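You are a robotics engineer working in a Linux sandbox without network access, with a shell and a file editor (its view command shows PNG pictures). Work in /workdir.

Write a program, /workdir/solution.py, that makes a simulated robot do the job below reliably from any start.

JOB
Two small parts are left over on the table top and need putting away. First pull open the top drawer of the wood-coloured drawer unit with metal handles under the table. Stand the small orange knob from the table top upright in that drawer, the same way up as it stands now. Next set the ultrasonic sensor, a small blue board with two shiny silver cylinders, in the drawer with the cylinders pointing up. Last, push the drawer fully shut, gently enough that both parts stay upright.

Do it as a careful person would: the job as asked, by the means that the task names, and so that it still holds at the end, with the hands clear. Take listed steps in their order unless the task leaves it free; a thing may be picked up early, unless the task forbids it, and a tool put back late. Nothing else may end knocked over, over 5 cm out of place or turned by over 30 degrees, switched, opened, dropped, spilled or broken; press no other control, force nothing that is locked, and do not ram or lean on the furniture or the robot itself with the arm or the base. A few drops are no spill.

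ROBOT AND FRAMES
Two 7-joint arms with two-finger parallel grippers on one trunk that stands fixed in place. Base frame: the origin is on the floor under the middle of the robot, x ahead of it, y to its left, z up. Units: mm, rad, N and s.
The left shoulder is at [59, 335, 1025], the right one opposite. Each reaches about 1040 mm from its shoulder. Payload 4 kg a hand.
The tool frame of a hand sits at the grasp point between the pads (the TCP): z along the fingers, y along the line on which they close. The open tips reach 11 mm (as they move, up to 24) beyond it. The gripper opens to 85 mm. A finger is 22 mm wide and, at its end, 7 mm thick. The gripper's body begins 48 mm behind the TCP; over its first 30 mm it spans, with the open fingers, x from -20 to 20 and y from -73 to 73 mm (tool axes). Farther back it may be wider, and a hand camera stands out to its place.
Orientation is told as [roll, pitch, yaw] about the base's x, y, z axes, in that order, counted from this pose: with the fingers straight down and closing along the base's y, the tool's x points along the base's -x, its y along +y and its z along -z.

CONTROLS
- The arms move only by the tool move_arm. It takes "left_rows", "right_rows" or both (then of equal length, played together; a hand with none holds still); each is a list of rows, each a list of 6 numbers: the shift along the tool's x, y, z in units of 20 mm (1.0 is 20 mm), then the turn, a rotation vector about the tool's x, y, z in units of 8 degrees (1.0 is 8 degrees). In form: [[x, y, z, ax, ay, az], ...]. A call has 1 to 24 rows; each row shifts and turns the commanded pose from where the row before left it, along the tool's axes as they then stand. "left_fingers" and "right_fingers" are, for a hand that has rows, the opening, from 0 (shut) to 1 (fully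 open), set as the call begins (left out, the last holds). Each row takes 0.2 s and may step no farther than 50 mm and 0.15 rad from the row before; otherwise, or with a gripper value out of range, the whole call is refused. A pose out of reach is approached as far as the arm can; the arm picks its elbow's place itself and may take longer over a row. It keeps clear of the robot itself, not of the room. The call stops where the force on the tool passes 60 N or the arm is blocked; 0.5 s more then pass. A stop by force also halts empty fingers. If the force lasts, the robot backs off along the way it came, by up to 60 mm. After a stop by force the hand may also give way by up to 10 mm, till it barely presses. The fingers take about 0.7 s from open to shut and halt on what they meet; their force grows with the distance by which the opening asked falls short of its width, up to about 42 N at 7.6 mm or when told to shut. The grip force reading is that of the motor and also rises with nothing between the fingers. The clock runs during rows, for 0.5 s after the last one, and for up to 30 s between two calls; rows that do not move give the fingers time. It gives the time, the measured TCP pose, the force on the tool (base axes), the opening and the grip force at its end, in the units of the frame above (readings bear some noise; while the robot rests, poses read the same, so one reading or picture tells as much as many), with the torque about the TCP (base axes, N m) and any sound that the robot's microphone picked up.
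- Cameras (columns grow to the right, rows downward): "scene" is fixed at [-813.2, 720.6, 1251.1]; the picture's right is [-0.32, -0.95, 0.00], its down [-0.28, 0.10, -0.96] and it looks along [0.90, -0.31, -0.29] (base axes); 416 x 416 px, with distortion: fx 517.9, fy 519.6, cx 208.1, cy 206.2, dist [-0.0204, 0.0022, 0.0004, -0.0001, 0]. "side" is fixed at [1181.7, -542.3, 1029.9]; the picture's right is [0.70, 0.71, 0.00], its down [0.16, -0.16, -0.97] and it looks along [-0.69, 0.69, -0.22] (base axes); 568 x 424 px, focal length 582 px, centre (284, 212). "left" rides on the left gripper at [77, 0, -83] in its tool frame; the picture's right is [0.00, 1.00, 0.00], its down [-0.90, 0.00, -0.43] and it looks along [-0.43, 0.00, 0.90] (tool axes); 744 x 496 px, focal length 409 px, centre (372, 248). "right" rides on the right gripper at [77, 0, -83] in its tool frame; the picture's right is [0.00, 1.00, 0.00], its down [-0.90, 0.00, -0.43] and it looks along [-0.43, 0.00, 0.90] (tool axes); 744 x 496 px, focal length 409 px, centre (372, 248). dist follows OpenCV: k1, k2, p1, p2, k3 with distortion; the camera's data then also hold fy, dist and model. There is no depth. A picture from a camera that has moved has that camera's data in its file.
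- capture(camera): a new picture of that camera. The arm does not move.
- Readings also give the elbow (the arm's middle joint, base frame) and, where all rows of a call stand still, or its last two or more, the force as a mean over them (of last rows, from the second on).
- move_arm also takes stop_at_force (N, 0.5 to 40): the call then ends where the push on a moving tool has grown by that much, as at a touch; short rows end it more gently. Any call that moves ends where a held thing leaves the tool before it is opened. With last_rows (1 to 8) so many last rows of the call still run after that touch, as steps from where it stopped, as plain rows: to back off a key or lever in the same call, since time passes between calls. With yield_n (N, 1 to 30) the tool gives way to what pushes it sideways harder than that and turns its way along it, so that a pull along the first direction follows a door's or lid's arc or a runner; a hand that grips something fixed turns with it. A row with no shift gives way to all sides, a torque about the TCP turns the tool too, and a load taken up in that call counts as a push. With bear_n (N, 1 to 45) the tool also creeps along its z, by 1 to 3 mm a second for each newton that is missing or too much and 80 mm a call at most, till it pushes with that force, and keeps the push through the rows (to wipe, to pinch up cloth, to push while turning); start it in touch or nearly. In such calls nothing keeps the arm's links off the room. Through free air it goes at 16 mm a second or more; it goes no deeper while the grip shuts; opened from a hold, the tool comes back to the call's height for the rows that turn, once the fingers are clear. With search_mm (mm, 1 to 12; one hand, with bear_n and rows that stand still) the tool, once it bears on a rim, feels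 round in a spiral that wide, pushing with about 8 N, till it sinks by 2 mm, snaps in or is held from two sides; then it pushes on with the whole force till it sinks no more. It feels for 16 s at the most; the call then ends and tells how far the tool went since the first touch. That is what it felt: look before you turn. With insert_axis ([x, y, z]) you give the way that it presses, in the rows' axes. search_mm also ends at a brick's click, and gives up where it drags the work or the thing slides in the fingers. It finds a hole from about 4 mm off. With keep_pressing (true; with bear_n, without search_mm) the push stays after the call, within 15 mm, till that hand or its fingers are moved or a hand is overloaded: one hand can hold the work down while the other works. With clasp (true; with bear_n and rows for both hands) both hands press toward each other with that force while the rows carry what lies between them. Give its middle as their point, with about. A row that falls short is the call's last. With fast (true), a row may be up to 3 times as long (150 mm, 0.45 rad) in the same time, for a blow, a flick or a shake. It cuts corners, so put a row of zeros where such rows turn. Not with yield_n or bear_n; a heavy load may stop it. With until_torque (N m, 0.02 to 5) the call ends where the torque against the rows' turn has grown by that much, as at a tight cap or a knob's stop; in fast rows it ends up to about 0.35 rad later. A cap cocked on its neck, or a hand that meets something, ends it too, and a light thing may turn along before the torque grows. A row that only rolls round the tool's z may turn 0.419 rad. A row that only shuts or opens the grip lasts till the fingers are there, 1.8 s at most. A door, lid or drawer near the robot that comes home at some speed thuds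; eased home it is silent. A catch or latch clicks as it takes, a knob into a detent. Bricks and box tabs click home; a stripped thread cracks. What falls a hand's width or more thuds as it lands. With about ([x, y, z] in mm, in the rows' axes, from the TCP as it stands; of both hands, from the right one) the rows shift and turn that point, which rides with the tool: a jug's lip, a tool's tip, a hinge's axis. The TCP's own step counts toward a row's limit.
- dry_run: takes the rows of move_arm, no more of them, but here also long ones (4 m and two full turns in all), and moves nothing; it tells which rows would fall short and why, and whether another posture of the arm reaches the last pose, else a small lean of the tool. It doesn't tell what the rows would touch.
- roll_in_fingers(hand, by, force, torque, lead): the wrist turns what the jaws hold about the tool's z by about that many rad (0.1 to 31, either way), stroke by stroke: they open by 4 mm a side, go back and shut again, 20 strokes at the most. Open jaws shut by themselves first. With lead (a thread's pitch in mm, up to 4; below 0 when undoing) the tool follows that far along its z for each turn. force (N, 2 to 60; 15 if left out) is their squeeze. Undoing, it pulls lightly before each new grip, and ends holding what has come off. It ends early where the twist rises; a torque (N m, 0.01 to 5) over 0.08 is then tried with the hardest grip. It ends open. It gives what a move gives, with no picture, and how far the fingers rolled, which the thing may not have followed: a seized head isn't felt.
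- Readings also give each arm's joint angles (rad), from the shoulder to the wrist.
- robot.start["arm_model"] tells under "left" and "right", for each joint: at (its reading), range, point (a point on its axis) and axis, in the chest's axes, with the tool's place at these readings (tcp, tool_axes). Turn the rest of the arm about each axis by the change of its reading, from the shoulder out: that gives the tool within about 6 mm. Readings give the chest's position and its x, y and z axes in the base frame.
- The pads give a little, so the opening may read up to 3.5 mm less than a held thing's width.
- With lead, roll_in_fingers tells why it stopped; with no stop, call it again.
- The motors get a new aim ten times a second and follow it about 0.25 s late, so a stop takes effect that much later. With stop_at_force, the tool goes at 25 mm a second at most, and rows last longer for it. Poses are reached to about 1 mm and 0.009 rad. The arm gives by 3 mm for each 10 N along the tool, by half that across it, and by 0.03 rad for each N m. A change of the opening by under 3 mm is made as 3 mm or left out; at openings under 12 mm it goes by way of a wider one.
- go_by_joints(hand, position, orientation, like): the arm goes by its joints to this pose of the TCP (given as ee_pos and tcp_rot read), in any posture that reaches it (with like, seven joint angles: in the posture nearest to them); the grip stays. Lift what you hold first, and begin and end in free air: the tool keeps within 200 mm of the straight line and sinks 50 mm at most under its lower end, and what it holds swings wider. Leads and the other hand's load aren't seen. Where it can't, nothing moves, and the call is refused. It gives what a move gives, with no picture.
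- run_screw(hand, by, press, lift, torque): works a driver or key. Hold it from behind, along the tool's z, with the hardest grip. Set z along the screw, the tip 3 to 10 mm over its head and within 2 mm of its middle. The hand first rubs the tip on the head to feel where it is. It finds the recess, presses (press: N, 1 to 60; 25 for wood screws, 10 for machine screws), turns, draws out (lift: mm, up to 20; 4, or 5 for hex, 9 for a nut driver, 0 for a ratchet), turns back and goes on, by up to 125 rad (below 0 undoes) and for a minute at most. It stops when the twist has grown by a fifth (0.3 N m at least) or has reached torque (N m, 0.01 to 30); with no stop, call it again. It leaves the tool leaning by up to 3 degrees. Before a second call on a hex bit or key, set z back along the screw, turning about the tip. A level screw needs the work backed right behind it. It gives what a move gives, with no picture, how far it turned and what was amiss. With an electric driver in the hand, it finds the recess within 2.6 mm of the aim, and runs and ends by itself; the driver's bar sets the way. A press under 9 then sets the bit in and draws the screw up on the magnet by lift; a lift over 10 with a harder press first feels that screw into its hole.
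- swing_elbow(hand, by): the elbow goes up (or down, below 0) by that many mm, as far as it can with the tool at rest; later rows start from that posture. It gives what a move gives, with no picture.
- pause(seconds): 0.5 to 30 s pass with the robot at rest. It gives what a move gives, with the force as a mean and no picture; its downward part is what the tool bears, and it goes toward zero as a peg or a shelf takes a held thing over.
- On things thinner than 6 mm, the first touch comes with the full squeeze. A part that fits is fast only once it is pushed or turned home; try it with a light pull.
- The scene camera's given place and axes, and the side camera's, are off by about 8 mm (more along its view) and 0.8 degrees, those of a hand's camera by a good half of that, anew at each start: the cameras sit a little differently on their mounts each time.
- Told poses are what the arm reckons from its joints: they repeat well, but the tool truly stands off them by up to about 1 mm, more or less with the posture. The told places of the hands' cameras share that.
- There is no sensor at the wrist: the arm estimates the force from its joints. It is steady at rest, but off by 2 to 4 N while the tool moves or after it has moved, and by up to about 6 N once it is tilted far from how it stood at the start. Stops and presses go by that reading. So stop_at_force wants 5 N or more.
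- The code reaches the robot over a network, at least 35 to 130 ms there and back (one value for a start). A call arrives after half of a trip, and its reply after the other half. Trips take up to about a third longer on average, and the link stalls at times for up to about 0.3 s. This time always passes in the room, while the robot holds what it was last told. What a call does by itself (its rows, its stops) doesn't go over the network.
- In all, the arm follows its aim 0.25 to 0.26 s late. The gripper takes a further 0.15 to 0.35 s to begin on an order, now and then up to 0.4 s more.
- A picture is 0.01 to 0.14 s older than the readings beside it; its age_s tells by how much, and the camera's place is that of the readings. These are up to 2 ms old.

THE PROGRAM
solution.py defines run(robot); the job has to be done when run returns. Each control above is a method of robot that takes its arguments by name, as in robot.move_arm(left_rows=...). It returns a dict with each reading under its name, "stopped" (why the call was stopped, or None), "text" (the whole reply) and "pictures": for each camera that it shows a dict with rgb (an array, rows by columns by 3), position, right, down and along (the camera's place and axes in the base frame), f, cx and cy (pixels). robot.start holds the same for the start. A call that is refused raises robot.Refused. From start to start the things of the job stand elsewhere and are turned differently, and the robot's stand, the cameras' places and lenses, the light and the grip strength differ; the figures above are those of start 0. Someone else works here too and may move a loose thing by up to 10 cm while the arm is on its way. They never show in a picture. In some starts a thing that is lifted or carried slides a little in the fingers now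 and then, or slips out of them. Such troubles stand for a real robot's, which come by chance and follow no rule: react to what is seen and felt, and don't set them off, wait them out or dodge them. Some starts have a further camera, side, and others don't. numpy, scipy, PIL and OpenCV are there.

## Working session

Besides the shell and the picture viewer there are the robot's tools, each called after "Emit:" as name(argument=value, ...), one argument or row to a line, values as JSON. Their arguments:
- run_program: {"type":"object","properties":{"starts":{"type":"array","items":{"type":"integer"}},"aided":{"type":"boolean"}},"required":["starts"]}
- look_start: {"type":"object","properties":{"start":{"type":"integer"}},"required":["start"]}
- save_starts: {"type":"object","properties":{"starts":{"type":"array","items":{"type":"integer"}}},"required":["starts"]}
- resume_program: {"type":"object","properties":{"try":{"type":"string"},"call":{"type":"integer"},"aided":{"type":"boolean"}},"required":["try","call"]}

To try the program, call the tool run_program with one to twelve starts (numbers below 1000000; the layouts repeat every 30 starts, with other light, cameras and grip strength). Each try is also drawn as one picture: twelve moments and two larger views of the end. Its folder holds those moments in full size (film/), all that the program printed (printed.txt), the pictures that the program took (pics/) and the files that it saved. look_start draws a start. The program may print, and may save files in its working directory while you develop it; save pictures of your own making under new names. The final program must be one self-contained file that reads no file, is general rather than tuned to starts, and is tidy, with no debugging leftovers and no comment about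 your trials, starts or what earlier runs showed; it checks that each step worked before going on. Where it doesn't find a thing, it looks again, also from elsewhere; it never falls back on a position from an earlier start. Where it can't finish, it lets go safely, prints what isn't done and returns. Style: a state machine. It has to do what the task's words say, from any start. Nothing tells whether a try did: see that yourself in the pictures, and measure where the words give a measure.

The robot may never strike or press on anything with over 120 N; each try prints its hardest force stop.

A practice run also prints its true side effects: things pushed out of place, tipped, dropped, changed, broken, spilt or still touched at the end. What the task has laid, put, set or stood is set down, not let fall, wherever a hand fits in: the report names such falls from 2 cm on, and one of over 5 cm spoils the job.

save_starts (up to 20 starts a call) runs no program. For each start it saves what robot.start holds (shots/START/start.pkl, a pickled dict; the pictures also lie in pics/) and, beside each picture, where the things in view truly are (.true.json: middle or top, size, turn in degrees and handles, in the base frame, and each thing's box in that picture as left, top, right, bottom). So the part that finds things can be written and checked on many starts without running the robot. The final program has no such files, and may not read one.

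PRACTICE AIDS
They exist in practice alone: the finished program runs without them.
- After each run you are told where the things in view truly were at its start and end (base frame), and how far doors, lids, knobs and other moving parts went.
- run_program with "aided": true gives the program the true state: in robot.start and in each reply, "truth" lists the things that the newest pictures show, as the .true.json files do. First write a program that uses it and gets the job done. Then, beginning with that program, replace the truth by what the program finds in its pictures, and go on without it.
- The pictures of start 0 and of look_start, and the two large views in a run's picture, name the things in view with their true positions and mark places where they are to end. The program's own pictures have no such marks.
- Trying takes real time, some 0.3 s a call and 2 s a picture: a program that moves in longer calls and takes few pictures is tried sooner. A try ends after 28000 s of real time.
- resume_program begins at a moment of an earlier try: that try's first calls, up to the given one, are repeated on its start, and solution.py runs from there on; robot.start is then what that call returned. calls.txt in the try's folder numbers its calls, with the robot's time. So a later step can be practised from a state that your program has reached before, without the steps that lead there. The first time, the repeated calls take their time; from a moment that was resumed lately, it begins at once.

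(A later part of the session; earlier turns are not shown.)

```bash
cd /workdir && cat > summ.py <<'E'
import pickle,json,glob,numpy as np
for i in range(30):
    s=pickle.load(open(f'shots/{i}/start.pkl','rb'))
    th={}
    for f in glob.glob(f'shots/{i}/pics/*.true.json'):
        for t in json.load(open(f))['things']:
            th.setdefault(t['name'],t)
    print(i,list(s['pictures']),'L',s['left_ee_pos'],s['left_tcp_rot'],'R',s['right_ee_pos'],s['right_tcp_rot'],s['chest position'])
    for n in th:
        if 'drawer' in n or n in('spare knob','ultrasonic sensor'):
            t=dict(th[n]); t.pop('box',None); print('    ',t)
    print('     others',[n for n in th if not('drawer' in n or n in('spare knob','ultrasonic sensor'))])
E
python3 summ.py
```

```text
0 ['scene', 'right', 'left', 'side'] L [503.5, 573.9, 974.7] [0.0, 0.002, 0.0] R [376.0, 7.7, 1000.0] [0.0, 0.0, 0.002] [0.0, 0.1, 1024.7]
     {'name': 'top pedestal drawer', 'centre': [864.0, 554.0, 503.0], 'handles': [[694.0, 384.0, 516.0]], 'moves': 'slides', 'axis': [-0.71, -0.71, 0.0], 'now': 0.0, 'shut_open': [0.0, 455.0]}
     {'name': 'spare knob', 'centre': [518.0, 681.0, 767.0], 'size': [20.0, 20.0, 15.0], 'yaw': -30.0, 'tilt': 0, 'foot_top_z': [760.0, 775.0]}
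     {'name': 'ultrasonic sensor', 'centre': [519.0, 529.0, 768.0], 'size': [28.0, 45.0, 16.0], 'yaw': -41.0, 'tilt': 0, 'foot_top_z': [760.0, 776.0]}
     others ['wire offcut', 'steel parts dish', 'soldering tile', 'cross screwdriver', 'cell tester', 'speed dial', 'solder reel']
1 ['scene', 'right', 'left', 'side'] L [459.2, 21.5, 971.1] [0.0, 0.0, 0.0] R [527.3, -351.4, 1015.1] [0.0, 0.0, 0.0] [-0.0, 0.0, 1024.7]
     {'name': 'top pedestal drawer', 'centre': [953.0, -220.0, 503.0], 'handles': [[712.0, -220.0, 516.0]], 'moves': 'slides', 'axis': [-1.0, 0.0, 0.0], 'now': 0.0, 'shut_open': [0.0, 455.0]}
     {'name': 'spare knob', 'centre': [841.0, -63.0, 767.0], 'size': [20.0, 20.0, 15.0], 'yaw': 163.0, 'tilt': 0, 'foot_top_z': [760.0, 775.0]}
     {'name': 'ultrasonic sensor', 'centre': [760.0, -144.0, 768.0], 'size': [28.0, 45.0, 16.0], 'yaw': -99.0, 'tilt': 0, 'foot_top_z': [760.0, 776.0]}
     others ['pliers', 'sponge']
2 ['scene', 'right', 'left', 'side'] L [457.8, 45.3, 958.9] [-0.002, 0.0, 0.0] R [518.7, -405.6, 1050.9] [0.0, -0.002, 0.0] [0.2, 0.1, 1024.9]
     {'name': 'top pedestal drawer', 'centre': [1003.0, -220.0, 503.0], 'handles': [[762.0, -220.0, 516.0]], 'moves': 'slides', 'axis': [-1.0, 0.0, 0.0], 'now': 0.0, 'shut_open': [0.0, 455.0]}
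     {'name': 'spare knob', 'centre': [692.0, -191.0, 767.0], 'size': [20.0, 20.0, 15.0], 'yaw': -56.0, 'tilt': 0, 'foot_top_z': [760.0, 775.0]}
     {'name': 'ultrasonic sensor', 'centre': [872.0, -14.0, 768.0], 'size': [28.0, 45.0, 16.0], 'yaw': 118.0, 'tilt': 0, 'foot_top_z': [760.0, 776.0]}
     others ['sponge', 'pliers']
3 ['scene', 'right', 'left', 'side'] L [524.7, 144.5, 1030.9] [0.0, -0.002, 0.0] R [507.7, -296.3, 1034.4] [0.003, 0.002, -0.002] [0.1, -0.0, 1024.8]
     {'name': 'top pedestal drawer', 'centre': [1003.0, -170.0, 503.0], 'handles': [[762.0, -170.0, 516.0]], 'moves': 'slides', 'axis': [-1.0, 0.0, 0.0], 'now': 0.0, 'shut_open': [0.0, 455.0]}
     {'name': 'spare knob', 'centre': [744.0, 30.0, 767.0], 'size': [20.0, 20.0, 15.0], 'yaw': 67.0, 'tilt': 0, 'foot_top_z': [760.0, 775.0]}
     {'name': 'ultrasonic sensor', 'centre': [702.0, -212.0, 768.0], 'size': [28.0, 45.0, 16.0], 'yaw': 134.0, 'tilt': 0, 'foot_top_z': [760.0, 776.0]}
     others ['sponge', 'pliers']
4 ['scene', 'right', 'left', 'side'] L [575.0, 251.0, 965.1] [0.0, -0.002, 0.0] R [576.3, -247.9, 957.1] [0.002, 0.0, -0.002] [-0.0, 0.1, 1024.9]
     {'name': 'spare knob', 'centre': [647.0, 232.0, 767.0], 'size': [20.0, 20.0, 15.0], 'yaw': -30.0, 'tilt': 0, 'foot_top_z': [760.0, 775.0]}
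     {'name': 'ultrasonic sensor', 'centre': [801.0, 38.0, 768.0], 'size': [28.0, 45.0, 16.0], 'yaw': -28.0, 'tilt': 0, 'foot_top_z': [760.0, 776.0]}
     others ['pliers', 'sponge', 'kitchen scale tare button', 'kitchen scale', 'wire offcut', 'solder reel', 'steel parts dish']
5 ['scene', 'right', 'left', 'side'] L [505.8, 198.1, 1027.7] [0.0, 0.002, 0.0] R [544.1, -311.8, 957.8] [0.0, 0.0, 0.0] [0.0, -0.1, 1024.8]
     {'name': 'top pedestal drawer', 'centre': [903.0, -70.0, 503.0], 'handles': [[662.0, -70.0, 516.0]], 'moves': 'slides', 'axis': [-1.0, 0.0, 0.0], 'now': 0.0, 'shut_open': [0.0, 455.0]}
     {'name': 'spare knob', 'centre': [817.0, 77.0, 767.0], 'size': [20.0, 20.0, 15.0], 'yaw': -175.0, 'tilt': 0, 'foot_top_z': [760.0, 775.0]}
     {'name': 'ultrasonic sensor', 'centre': [674.0, -36.0, 768.0], 'size': [28.0, 45.0, 16.0], 'yaw': 46.0, 'tilt': 0, 'foot_top_z': [760.0, 776.0]}
     others ['sponge', 'pliers', 'kitchen scale tare button', 'kitchen scale']
6 ['scene', 'right', 'left', 'side'] L [375.3, 28.9, 1034.8] [0.0, 0.0, 0.002] R [533.2, -330.2, 1009.9] [0.0, 0.0, -0.002] [-0.1, -0.3, 1024.6]
     {'name': 'top pedestal drawer', 'centre': [1003.0, -170.0, 503.0], 'handles': [[762.0, -170.0, 516.0]], 'moves': 'slides', 'axis': [-1.0, 0.0, 0.0], 'now': 0.0, 'shut_open': [0.0, 455.0]}
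     {'name': 'spare knob', 'centre': [860.0, -103.0, 767.0], 'size': [20.0, 20.0, 15.0], 'yaw': 125.0, 'tilt': 0, 'foot_top_z': [760.0, 775.0]}
     {'name': 'ultrasonic sensor', 'centre': [861.0, -212.0, 768.0], 'size': [28.0, 45.0, 16.0], 'yaw': 124.0, 'tilt': 0, 'foot_top_z': [760.0, 776.0]}
     others ['sponge', 'pliers', 'kitchen scale tare button']
7 ['scene', 'right', 'left', 'side'] L [462.0, 286.6, 1057.4] [0.002, -0.002, 0.0] R [444.4, -117.6, 1039.9] [0.0, 0.0, 0.0] [0.2, -0.1, 1024.7]
     {'name': 'top pedestal drawer', 'centre': [971.0, 236.0, 503.0], 'handles': [[800.0, 65.0, 516.0]], 'moves': 'slides', 'axis': [-0.71, -0.71, 0.0], 'now': 0.0, 'shut_open': [0.0, 455.0]}
     {'name': 'spare knob', 'centre': [707.0, 303.0, 767.0], 'size': [20.0, 20.0, 15.0], 'yaw': -159.0, 'tilt': 0, 'foot_top_z': [760.0, 775.0]}
     {'name': 'ultrasonic sensor', 'centre': [661.0, 108.0, 768.0], 'size': [28.0, 45.0, 16.0], 'yaw': -26.0, 'tilt': 0, 'foot_top_z': [760.0, 776.0]}
     others ['wire offcut', 'test key', 'sprung contact', 'steel parts dish']
8 ['scene', 'right', 'left', 'side'] L [529.8, 118.2, 993.9] [0.0, 0.003, 0.0] R [585.1, -466.7, 975.1] [-0.002, -0.004, 0.0] [0.1, -0.0, 1024.7]
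     {'name': 'top pedestal drawer', 'centre': [953.0, -220.0, 503.0], 'handles': [[712.0, -220.0, 516.0]], 'moves': 'slides', 'axis': [-1.0, 0.0, 0.0], 'now': 0.0, 'shut_open': [0.0, 455.0]}
     {'name': 'spare knob', 'centre': [742.0, 90.0, 767.0], 'size': [20.0, 20.0, 15.0], 'yaw': -8.0, 'tilt': 0, 'foot_top_z': [760.0, 775.0]}
     {'name': 'ultrasonic sensor', 'centre': [660.0, 5.0, 768.0], 'size': [28.0, 45.0, 16.0], 'yaw': -71.0, 'tilt': 0, 'foot_top_z': [760.0, 776.0]}
     others ['sponge', 'pliers', 'kitchen scale tare button', 'kitchen scale']
9 ['scene', 'right', 'left', 'side'] L [532.4, 108.7, 954.2] [0.0, 0.0, 0.0] R [496.2, -401.0, 1015.4] [0.0, -0.002, 0.0] [-0.1, -0.0, 1025.0]
     {'name': 'top pedestal drawer', 'centre': [1003.0, -170.0, 503.0], 'handles': [[762.0, -170.0, 516.0]], 'moves': 'slides', 'axis': [-1.0, 0.0, 0.0], 'now': 0.0, 'shut_open': [0.0, 455.0]}
     {'name': 'spare knob', 'centre': [693.0, -226.0, 767.0], 'size': [20.0, 20.0, 15.0], 'yaw': -1.0, 'tilt': 0, 'foot_top_z': [760.0, 775.0]}
     {'name': 'ultrasonic sensor', 'centre': [827.0, -18.0, 768.0], 'size': [28.0, 45.0, 16.0], 'yaw': 22.0, 'tilt': 0, 'foot_top_z': [760.0, 776.0]}
     others ['sponge', 'pliers', 'kitchen scale tare button']
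10 ['scene', 'right', 'left', 'side'] L [510.5, 185.8, 989.1] [0.0, 0.0, -0.002] R [547.5, -305.7, 985.2] [0.002, 0.0, 0.0] [-0.1, -0.1, 1024.7]
     {'name': 'top pedestal drawer', 'centre': [1053.0, -120.0, 503.0], 'handles': [[812.0, -120.0, 516.0]], 'moves': 'slides', 'axis': [-1.0, 0.0, 0.0], 'now': 0.0, 'shut_open': [0.0, 455.0]}
     {'name': 'spare knob', 'centre': [871.0, 62.0, 767.0], 'size': [20.0, 20.0, 15.0], 'yaw': -83.0, 'tilt': 0, 'foot_top_z': [760.0, 775.0]}
     {'name': 'ultrasonic sensor', 'centre': [796.0, 114.0, 768.0], 'size': [28.0, 45.0, 16.0], 'yaw': 100.0, 'tilt': 0, 'foot_top_z': [760.0, 776.0]}
     others ['sponge', 'pliers', 'kitchen scale tare button']
11 ['scene', 'right', 'left', 'side'] L [527.9, 128.9, 995.7] [0.0, 0.0, 0.0] R [480.1, -255.2, 1032.5] [0.0, -0.002, -0.002] [-0.2, 0.0, 1024.6]
     {'name': 'top pedestal drawer', 'centre': [1003.0, -220.0, 503.0], 'handles': [[762.0, -220.0, 516.0]], 'moves': 'slides', 'axis': [-1.0, 0.0, 0.0], 'now': 0.0, 'shut_open': [0.0, 455.0]}
     {'name': 'spare knob', 'centre': [808.0, 136.0, 767.0], 'size': [20.0, 20.0, 15.0], 'yaw': 59.0, 'tilt': 0, 'foot_top_z': [760.0, 775.0]}
     {'name': 'ultrasonic sensor', 'centre': [885.0, -44.0, 768.0], 'size': [28.0, 45.0, 16.0], 'yaw': 63.0, 'tilt': 0, 'foot_top_z': [760.0, 776.0]}
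     others ['pliers']
12 ['scene', 'right', 'left', 'side'] L [527.0, 135.1, 955.8] [0.0, -0.002, 0.0] R [466.5, -279.3, 1017.5] [0.0, 0.0, -0.002] [0.1, -0.1, 1024.8]
     {'name': 'top pedestal drawer', 'centre': [1053.0, -120.0, 503.0], 'handles': [[812.0, -120.0, 516.0]], 'moves': 'slides', 'axis': [-1.0, 0.0, 0.0], 'now': 0.0, 'shut_open': [0.0, 455.0]}
     {'name': 'spare knob', 'centre': [823.0, -182.0, 767.0], 'size': [20.0, 20.0, 15.0], 'yaw': 48.0, 'tilt': 0, 'foot_top_z': [760.0, 775.0]}
     {'name': 'ultrasonic sensor', 'centre': [770.0, 152.0, 768.0], 'size': [28.0, 45.0, 16.0], 'yaw': 77.0, 'tilt': 0, 'foot_top_z': [760.0, 776.0]}
     others ['sponge']
13 ['scene', 'right', 'left', 'side'] L [459.2, 32.0, 968.9] [0.0, 0.0, 0.0] R [480.1, -343.6, 1023.0] [-0.005, -0.001, 0.0] [-0.2, 0.1, 1024.9]
     {'name': 'top pedestal drawer', 'centre': [1053.0, -170.0, 503.0], 'handles': [[812.0, -170.0, 516.0]], 'moves': 'slides', 'axis': [-1.0, 0.0, 0.0], 'now': 0.0, 'shut_open': [0.0, 455.0]}
     {'name': 'spare knob', 'centre': [805.0, -206.0, 767.0], 'size': [20.0, 20.0, 15.0], 'yaw': 54.0, 'tilt': 0, 'foot_top_z': [760.0, 775.0]}
     {'name': 'ultrasonic sensor', 'centre': [860.0, -139.0, 768.0], 'size': [28.0, 45.0, 16.0], 'yaw': 120.0, 'tilt': 0, 'foot_top_z': [760.0, 776.0]}
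     others ['sponge']
14 ['scene', 'right', 'left', 'side'] L [457.9, 47.0, 1007.7] [0.0, -0.002, 0.002] R [504.0, -371.6, 1055.6] [0.0, -0.002, 0.0] [-0.1, -0.1, 1024.8]
     {'name': 'top pedestal drawer', 'centre': [1003.0, -170.0, 503.0], 'handles': [[762.0, -170.0, 516.0]], 'moves': 'slides', 'axis': [-1.0, 0.0, 0.0], 'now': 0.0, 'shut_open': [0.0, 455.0]}
     {'name': 'spare knob', 'centre': [752.0, -170.0, 767.0], 'size': [20.0, 20.0, 15.0], 'yaw': -57.0, 'tilt': 0, 'foot_top_z': [760.0, 775.0]}
     {'name': 'ultrasonic sensor', 'centre': [897.0, -76.0, 768.0], 'size': [28.0, 45.0, 16.0], 'yaw': 87.0, 'tilt': 0, 'foot_top_z': [760.0, 776.0]}
     others ['sponge', 'pliers']
15 ['scene', 'right', 'left', 'side'] L [376.1, 14.4, 1042.1] [-0.002, 0.002, 0.005] R [508.6, -498.4, 974.9] [0.0, 0.0, 0.0] [-0.0, 0.0, 1024.6]
     {'name': 'top pedestal drawer', 'centre': [953.0, -220.0, 503.0], 'handles': [[712.0, -220.0, 516.0]], 'moves': 'slides', 'axis': [-1.0, 0.0, 0.0], 'now': 0.0, 'shut_open': [0.0, 455.0]}
     {'name': 'spare knob', 'centre': [747.0, -201.0, 767.0], 'size': [20.0, 20.0, 15.0], 'yaw': -10.0, 'tilt': 0, 'foot_top_z': [760.0, 775.0]}
     {'name': 'ultrasonic sensor', 'centre': [644.0, -315.0, 768.0], 'size': [28.0, 45.0, 16.0], 'yaw': 12.0, 'tilt': 0, 'foot_top_z': [760.0, 776.0]}
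     others ['sponge', 'pliers', 'kitchen scale tare button', 'kitchen scale']
16 ['scene', 'right', 'left', 'side'] L [533.2, 100.4, 952.8] [0.0, 0.002, 0.0] R [480.2, -254.1, 1005.5] [0.0, 0.0, 0.0] [0.1, 0.0, 1024.9]
     {'name': 'top pedestal drawer', 'centre': [1053.0, -170.0, 503.0], 'handles': [[812.0, -170.0, 516.0]], 'moves': 'slides', 'axis': [-1.0, 0.0, 0.0], 'now': 0.0, 'shut_open': [0.0, 455.0]}
     {'name': 'spare knob', 'centre': [834.0, 127.0, 767.0], 'size': [20.0, 20.0, 15.0], 'yaw': 162.0, 'tilt': 0, 'foot_top_z': [760.0, 775.0]}
     {'name': 'ultrasonic sensor', 'centre': [886.0, -209.0, 768.0], 'size': [28.0, 45.0, 16.0], 'yaw': 107.0, 'tilt': 0, 'foot_top_z': [760.0, 776.0]}
     others ['pliers']
17 ['scene', 'right', 'left', 'side'] L [535.5, 92.3, 953.7] [0.0, 0.0, 0.0] R [513.3, -330.4, 1009.6] [0.0, 0.0, 0.002] [-0.1, -0.1, 1024.9]
     {'name': 'top pedestal drawer', 'centre': [1053.0, -170.0, 503.0], 'handles': [[812.0, -170.0, 516.0]], 'moves': 'slides', 'axis': [-1.0, 0.0, 0.0], 'now': 0.0, 'shut_open': [0.0, 455.0]}
     {'name': 'spare knob', 'centre': [885.0, 182.0, 767.0], 'size': [20.0, 20.0, 15.0], 'yaw': -96.0, 'tilt': 0, 'foot_top_z': [760.0, 775.0]}
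     {'name': 'ultrasonic sensor', 'centre': [861.0, -224.0, 768.0], 'size': [28.0, 45.0, 16.0], 'yaw': -85.0, 'tilt': 0, 'foot_top_z': [760.0, 776.0]}
     others ['sponge', 'pliers']
18 ['scene', 'right', 'left', 'side'] L [375.2, 24.1, 1035.7] [-0.002, -0.002, -0.002] R [485.7, -421.0, 1062.0] [0.0, 0.0, 0.0] [0.0, -0.0, 1024.9]
     {'name': 'top pedestal drawer', 'centre': [953.0, -220.0, 503.0], 'handles': [[712.0, -220.0, 516.0]], 'moves': 'slides', 'axis': [-1.0, 0.0, 0.0], 'now': 0.0, 'shut_open': [0.0, 455.0]}
     {'name': 'spare knob', 'centre': [808.0, -151.0, 767.0], 'size': [20.0, 20.0, 15.0], 'yaw': 177.0, 'tilt': 0, 'foot_top_z': [760.0, 775.0]}
     {'name': 'ultrasonic sensor', 'centre': [657.0, -148.0, 768.0], 'size': [28.0, 45.0, 16.0], 'yaw': -142.0, 'tilt': 0, 'foot_top_z': [760.0, 776.0]}
     others ['sponge', 'pliers', 'kitchen scale tare button']
19 ['scene', 'right', 'left', 'side'] L [452.6, 82.5, 1037.6] [-0.002, 0.0, 0.0] R [469.5, -275.2, 1061.7] [0.0, 0.0, -0.003] [-0.1, -0.0, 1024.7]
     {'name': 'top pedestal drawer', 'centre': [1003.0, -120.0, 503.0], 'handles': [[762.0, -120.0, 516.0]], 'moves': 'slides', 'axis': [-1.0, 0.0, 0.0], 'now': 0.0, 'shut_open': [0.0, 455.0]}
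     {'name': 'spare knob', 'centre': [737.0, -123.0, 767.0], 'size': [20.0, 20.0, 15.0], 'yaw': -107.0, 'tilt': 0, 'foot_top_z': [760.0, 775.0]}
     {'name': 'ultrasonic sensor', 'centre': [843.0, -99.0, 768.0], 'size': [28.0, 45.0, 16.0], 'yaw': 85.0, 'tilt': 0, 'foot_top_z': [760.0, 776.0]}
     others ['sponge', 'pliers']
20 ['scene', 'right', 'left', 'side'] L [517.2, 167.0, 1037.8] [0.0, 0.0, 0.0] R [548.0, -303.6, 976.2] [0.0, 0.0, 0.0] [0.1, 0.0, 1024.8]
     {'name': 'top pedestal drawer', 'centre': [1003.0, -170.0, 503.0], 'handles': [[762.0, -170.0, 516.0]], 'moves': 'slides', 'axis': [-1.0, 0.0, 0.0], 'now': 0.0, 'shut_open': [0.0, 455.0]}
     {'name': 'spare knob', 'centre': [873.0, 97.0, 767.0], 'size': [20.0, 20.0, 15.0], 'yaw': 158.0, 'tilt': 0, 'foot_top_z': [760.0, 775.0]}
     {'name': 'ultrasonic sensor', 'centre': [776.0, -108.0, 768.0], 'size': [28.0, 45.0, 16.0], 'yaw': -27.0, 'tilt': 0, 'foot_top_z': [760.0, 776.0]}
     others ['sponge', 'pliers']
21 ['scene', 'right', 'left', 'side'] L [486.7, 241.8, 1011.8] [0.0, 0.0, 0.0] R [444.0, -118.7, 1051.0] [0.0, 0.0, 0.0] [-0.1, -0.1, 1024.8]
     {'name': 'top pedestal drawer', 'centre': [1003.0, 30.0, 503.0], 'handles': [[762.0, 30.0, 516.0]], 'moves': 'slides', 'axis': [-1.0, 0.0, 0.0], 'now': 0.0, 'shut_open': [0.0, 455.0]}
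     {'name': 'spare knob', 'centre': [811.0, 75.0, 767.0], 'size': [20.0, 20.0, 15.0], 'yaw': 107.0, 'tilt': 0, 'foot_top_z': [760.0, 775.0]}
     {'name': 'ultrasonic sensor', 'centre': [890.0, 12.0, 768.0], 'size': [28.0, 45.0, 16.0], 'yaw': -66.0, 'tilt': 0, 'foot_top_z': [760.0, 776.0]}
     others ['sponge']
22 ['scene', 'right', 'left', 'side'] L [374.4, 39.9, 1055.8] [0.002, 0.0, 0.0] R [541.3, -316.4, 986.2] [0.0, 0.0, 0.0] [0.1, 0.2, 1024.8]
     {'name': 'top pedestal drawer', 'centre': [953.0, -170.0, 503.0], 'handles': [[712.0, -170.0, 516.0]], 'moves': 'slides', 'axis': [-1.0, 0.0, 0.0], 'now': 0.0, 'shut_open': [0.0, 455.0]}
     {'name': 'spare knob', 'centre': [862.0, -21.0, 767.0], 'size': [20.0, 20.0, 15.0], 'yaw': 140.0, 'tilt': 0, 'foot_top_z': [760.0, 775.0]}
     {'name': 'ultrasonic sensor', 'centre': [701.0, -108.0, 768.0], 'size': [28.0, 45.0, 16.0], 'yaw': -111.0, 'tilt': 0, 'foot_top_z': [760.0, 776.0]}
     others ['sponge', 'pliers', 'kitchen scale tare button', 'kitchen scale']
23 ['scene', 'right', 'left', 'side'] L [494.5, 223.6, 1060.4] [0.0, 0.0, -0.002] R [494.9, -224.2, 984.8] [0.0, 0.0, 0.0] [-0.1, -0.1, 1024.7]
     {'name': 'top pedestal drawer', 'centre': [1003.0, -120.0, 503.0], 'handles': [[762.0, -120.0, 516.0]], 'moves': 'slides', 'axis': [-1.0, 0.0, 0.0], 'now': 0.0, 'shut_open': [0.0, 455.0]}
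     {'name': 'spare knob', 'centre': [844.0, 156.0, 767.0], 'size': [20.0, 20.0, 15.0], 'yaw': -121.0, 'tilt': 0, 'foot_top_z': [760.0, 775.0]}
     {'name': 'ultrasonic sensor', 'centre': [771.0, 115.0, 768.0], 'size': [28.0, 45.0, 16.0], 'yaw': -62.0, 'tilt': 0, 'foot_top_z': [760.0, 776.0]}
     others ['pliers', 'sponge']
24 ['scene', 'right', 'left', 'side'] L [517.2, 167.3, 1015.8] [0.0, 0.0, 0.0] R [509.6, -270.1, 1011.0] [0.0, 0.0, 0.0] [0.0, 0.0, 1024.7]
     {'name': 'top pedestal drawer', 'centre': [1003.0, -170.0, 503.0], 'handles': [[762.0, -170.0, 516.0]], 'moves': 'slides', 'axis': [-1.0, 0.0, 0.0], 'now': 0.0, 'shut_open': [0.0, 455.0]}
     {'name': 'spare knob', 'centre': [773.0, 210.0, 767.0], 'size': [20.0, 20.0, 15.0], 'yaw': 45.0, 'tilt': 0, 'foot_top_z': [760.0, 775.0]}
     {'name': 'ultrasonic sensor', 'centre': [799.0, 15.0, 768.0], 'size': [28.0, 45.0, 16.0], 'yaw': -163.0, 'tilt': 0, 'foot_top_z': [760.0, 776.0]}
     others ['pliers', 'sponge']
25 ['scene', 'right', 'left', 'side'] L [537.0, 84.1, 962.4] [0.0, 0.0, 0.0] R [478.8, -404.4, 1044.8] [0.0, 0.0, 0.002] [-0.0, 0.1, 1024.9]
     {'name': 'top pedestal drawer', 'centre': [1003.0, -170.0, 503.0], 'handles': [[762.0, -170.0, 516.0]], 'moves': 'slides', 'axis': [-1.0, 0.0, 0.0], 'now': 0.0, 'shut_open': [0.0, 455.0]}
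     {'name': 'spare knob', 'centre': [769.0, -21.0, 767.0], 'size': [20.0, 20.0, 15.0], 'yaw': -3.0, 'tilt': 0, 'foot_top_z': [760.0, 775.0]}
     {'name': 'ultrasonic sensor', 'centre': [820.0, -201.0, 768.0], 'size': [28.0, 45.0, 16.0], 'yaw': 122.0, 'tilt': 0, 'foot_top_z': [760.0, 776.0]}
     others ['sponge', 'pliers']
26 ['scene', 'right', 'left', 'side'] L [536.0, 88.7, 964.8] [0.0, 0.0, 0.0] R [449.9, -436.6, 1045.0] [0.0, 0.0, 0.0] [-0.0, 0.1, 1024.7]
     {'name': 'top pedestal drawer', 'centre': [1003.0, -220.0, 503.0], 'handles': [[762.0, -220.0, 516.0]], 'moves': 'slides', 'axis': [-1.0, 0.0, 0.0], 'now': 0.0, 'shut_open': [0.0, 455.0]}
     {'name': 'spare knob', 'centre': [702.0, -109.0, 767.0], 'size': [20.0, 20.0, 15.0], 'yaw': 130.0, 'tilt': 0, 'foot_top_z': [760.0, 775.0]}
     {'name': 'ultrasonic sensor', 'centre': [856.0, -246.0, 768.0], 'size': [28.0, 45.0, 16.0], 'yaw': 129.0, 'tilt': 0, 'foot_top_z': [760.0, 776.0]}
     others ['sponge']
27 ['scene', 'right', 'left', 'side'] L [521.0, 154.1, 1030.3] [0.0, 0.0, 0.002] R [454.2, -298.6, 1040.1] [0.0, 0.0, 0.0] [-0.0, 0.1, 1024.8]
     {'name': 'top pedestal drawer', 'centre': [1003.0, -170.0, 503.0], 'handles': [[762.0, -170.0, 516.0]], 'moves': 'slides', 'axis': [-1.0, 0.0, 0.0], 'now': 0.0, 'shut_open': [0.0, 455.0]}
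     {'name': 'spare knob', 'centre': [850.0, 154.0, 767.0], 'size': [20.0, 20.0, 15.0], 'yaw': -19.0, 'tilt': 0, 'foot_top_z': [760.0, 775.0]}
     {'name': 'ultrasonic sensor', 'centre': [864.0, -174.0, 768.0], 'size': [28.0, 45.0, 16.0], 'yaw': -138.0, 'tilt': 0, 'foot_top_z': [760.0, 776.0]}
     others ['sponge', 'pliers']
28 ['scene', 'right', 'left', 'side'] L [504.6, 201.5, 1004.2] [0.0, 0.0, -0.002] R [544.5, -310.8, 972.1] [-0.002, 0.0, -0.004] [-0.1, 0.0, 1024.7]
     {'name': 'top pedestal drawer', 'centre': [1053.0, -170.0, 503.0], 'handles': [[812.0, -170.0, 516.0]], 'moves': 'slides', 'axis': [-1.0, 0.0, 0.0], 'now': 0.0, 'shut_open': [0.0, 455.0]}
     {'name': 'spare knob', 'centre': [746.0, 180.0, 767.0], 'size': [20.0, 20.0, 15.0], 'yaw': 81.0, 'tilt': 0, 'foot_top_z': [760.0, 775.0]}
     {'name': 'ultrasonic sensor', 'centre': [841.0, 87.0, 768.0], 'size': [28.0, 45.0, 16.0], 'yaw': -153.0, 'tilt': 0, 'foot_top_z': [760.0, 776.0]}
     others ['sponge', 'pliers']
29 ['scene', 'right', 'left', 'side'] L [450.6, 602.4, 1039.9] [0.0, 0.0, 0.0] R [369.8, 67.1, 1024.4] [0.0, 0.0, 0.002] [-0.0, 0.1, 1024.9]
     {'name': 'top pedestal drawer', 'centre': [864.0, 625.0, 503.0], 'handles': [[694.0, 454.0, 516.0]], 'moves': 'slides', 'axis': [-0.71, -0.71, 0.0], 'now': 0.0, 'shut_open': [0.0, 455.0]}
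     {'name': 'spare knob', 'centre': [507.0, 789.0, 767.0], 'size': [20.0, 20.0, 15.0], 'yaw': 96.0, 'tilt': 0, 'foot_top_z': [760.0, 775.0]}
     {'name': 'ultrasonic sensor', 'centre': [732.0, 478.0, 768.0], 'size': [28.0, 45.0, 16.0], 'yaw': 118.0, 'tilt': 0, 'foot_top_z': [760.0, 776.0]}
     others ['wire offcut', 'steel parts dish', 'test key']
```

```bash
cd /workdir && cat > mont.py <<'E'
import pickle,cv2,numpy as np,os
os.makedirs('view',exist_ok=True)
for cam in ['left','right','scene']:
  for k in range(2):
    ims=[]
    for i in range(15*k,15*k+15):
        s=pickle.load(open(f'shots/{i}/start.pkl','rb'))
        im=s['pictures'][cam]['rgb'][:,:,::-1].copy()
        im=cv2.resize(im,(496,330) if cam!='scene' else (400,400),interpolation=cv2.INTER_AREA)
        cv2.putText(im,str(i),(5,25),0,0.9,(0,255,255),2)
        ims.append(im)
    ims.append(np.zeros_like(ims[0]))
    cv2.imwrite(f'view/m_{cam}{k}.jpg',np.vstack([np.hstack(ims[r*4:r*4+4]) for r in range(4)]))
E
python3 mont.py
```

```text
(no output)
```

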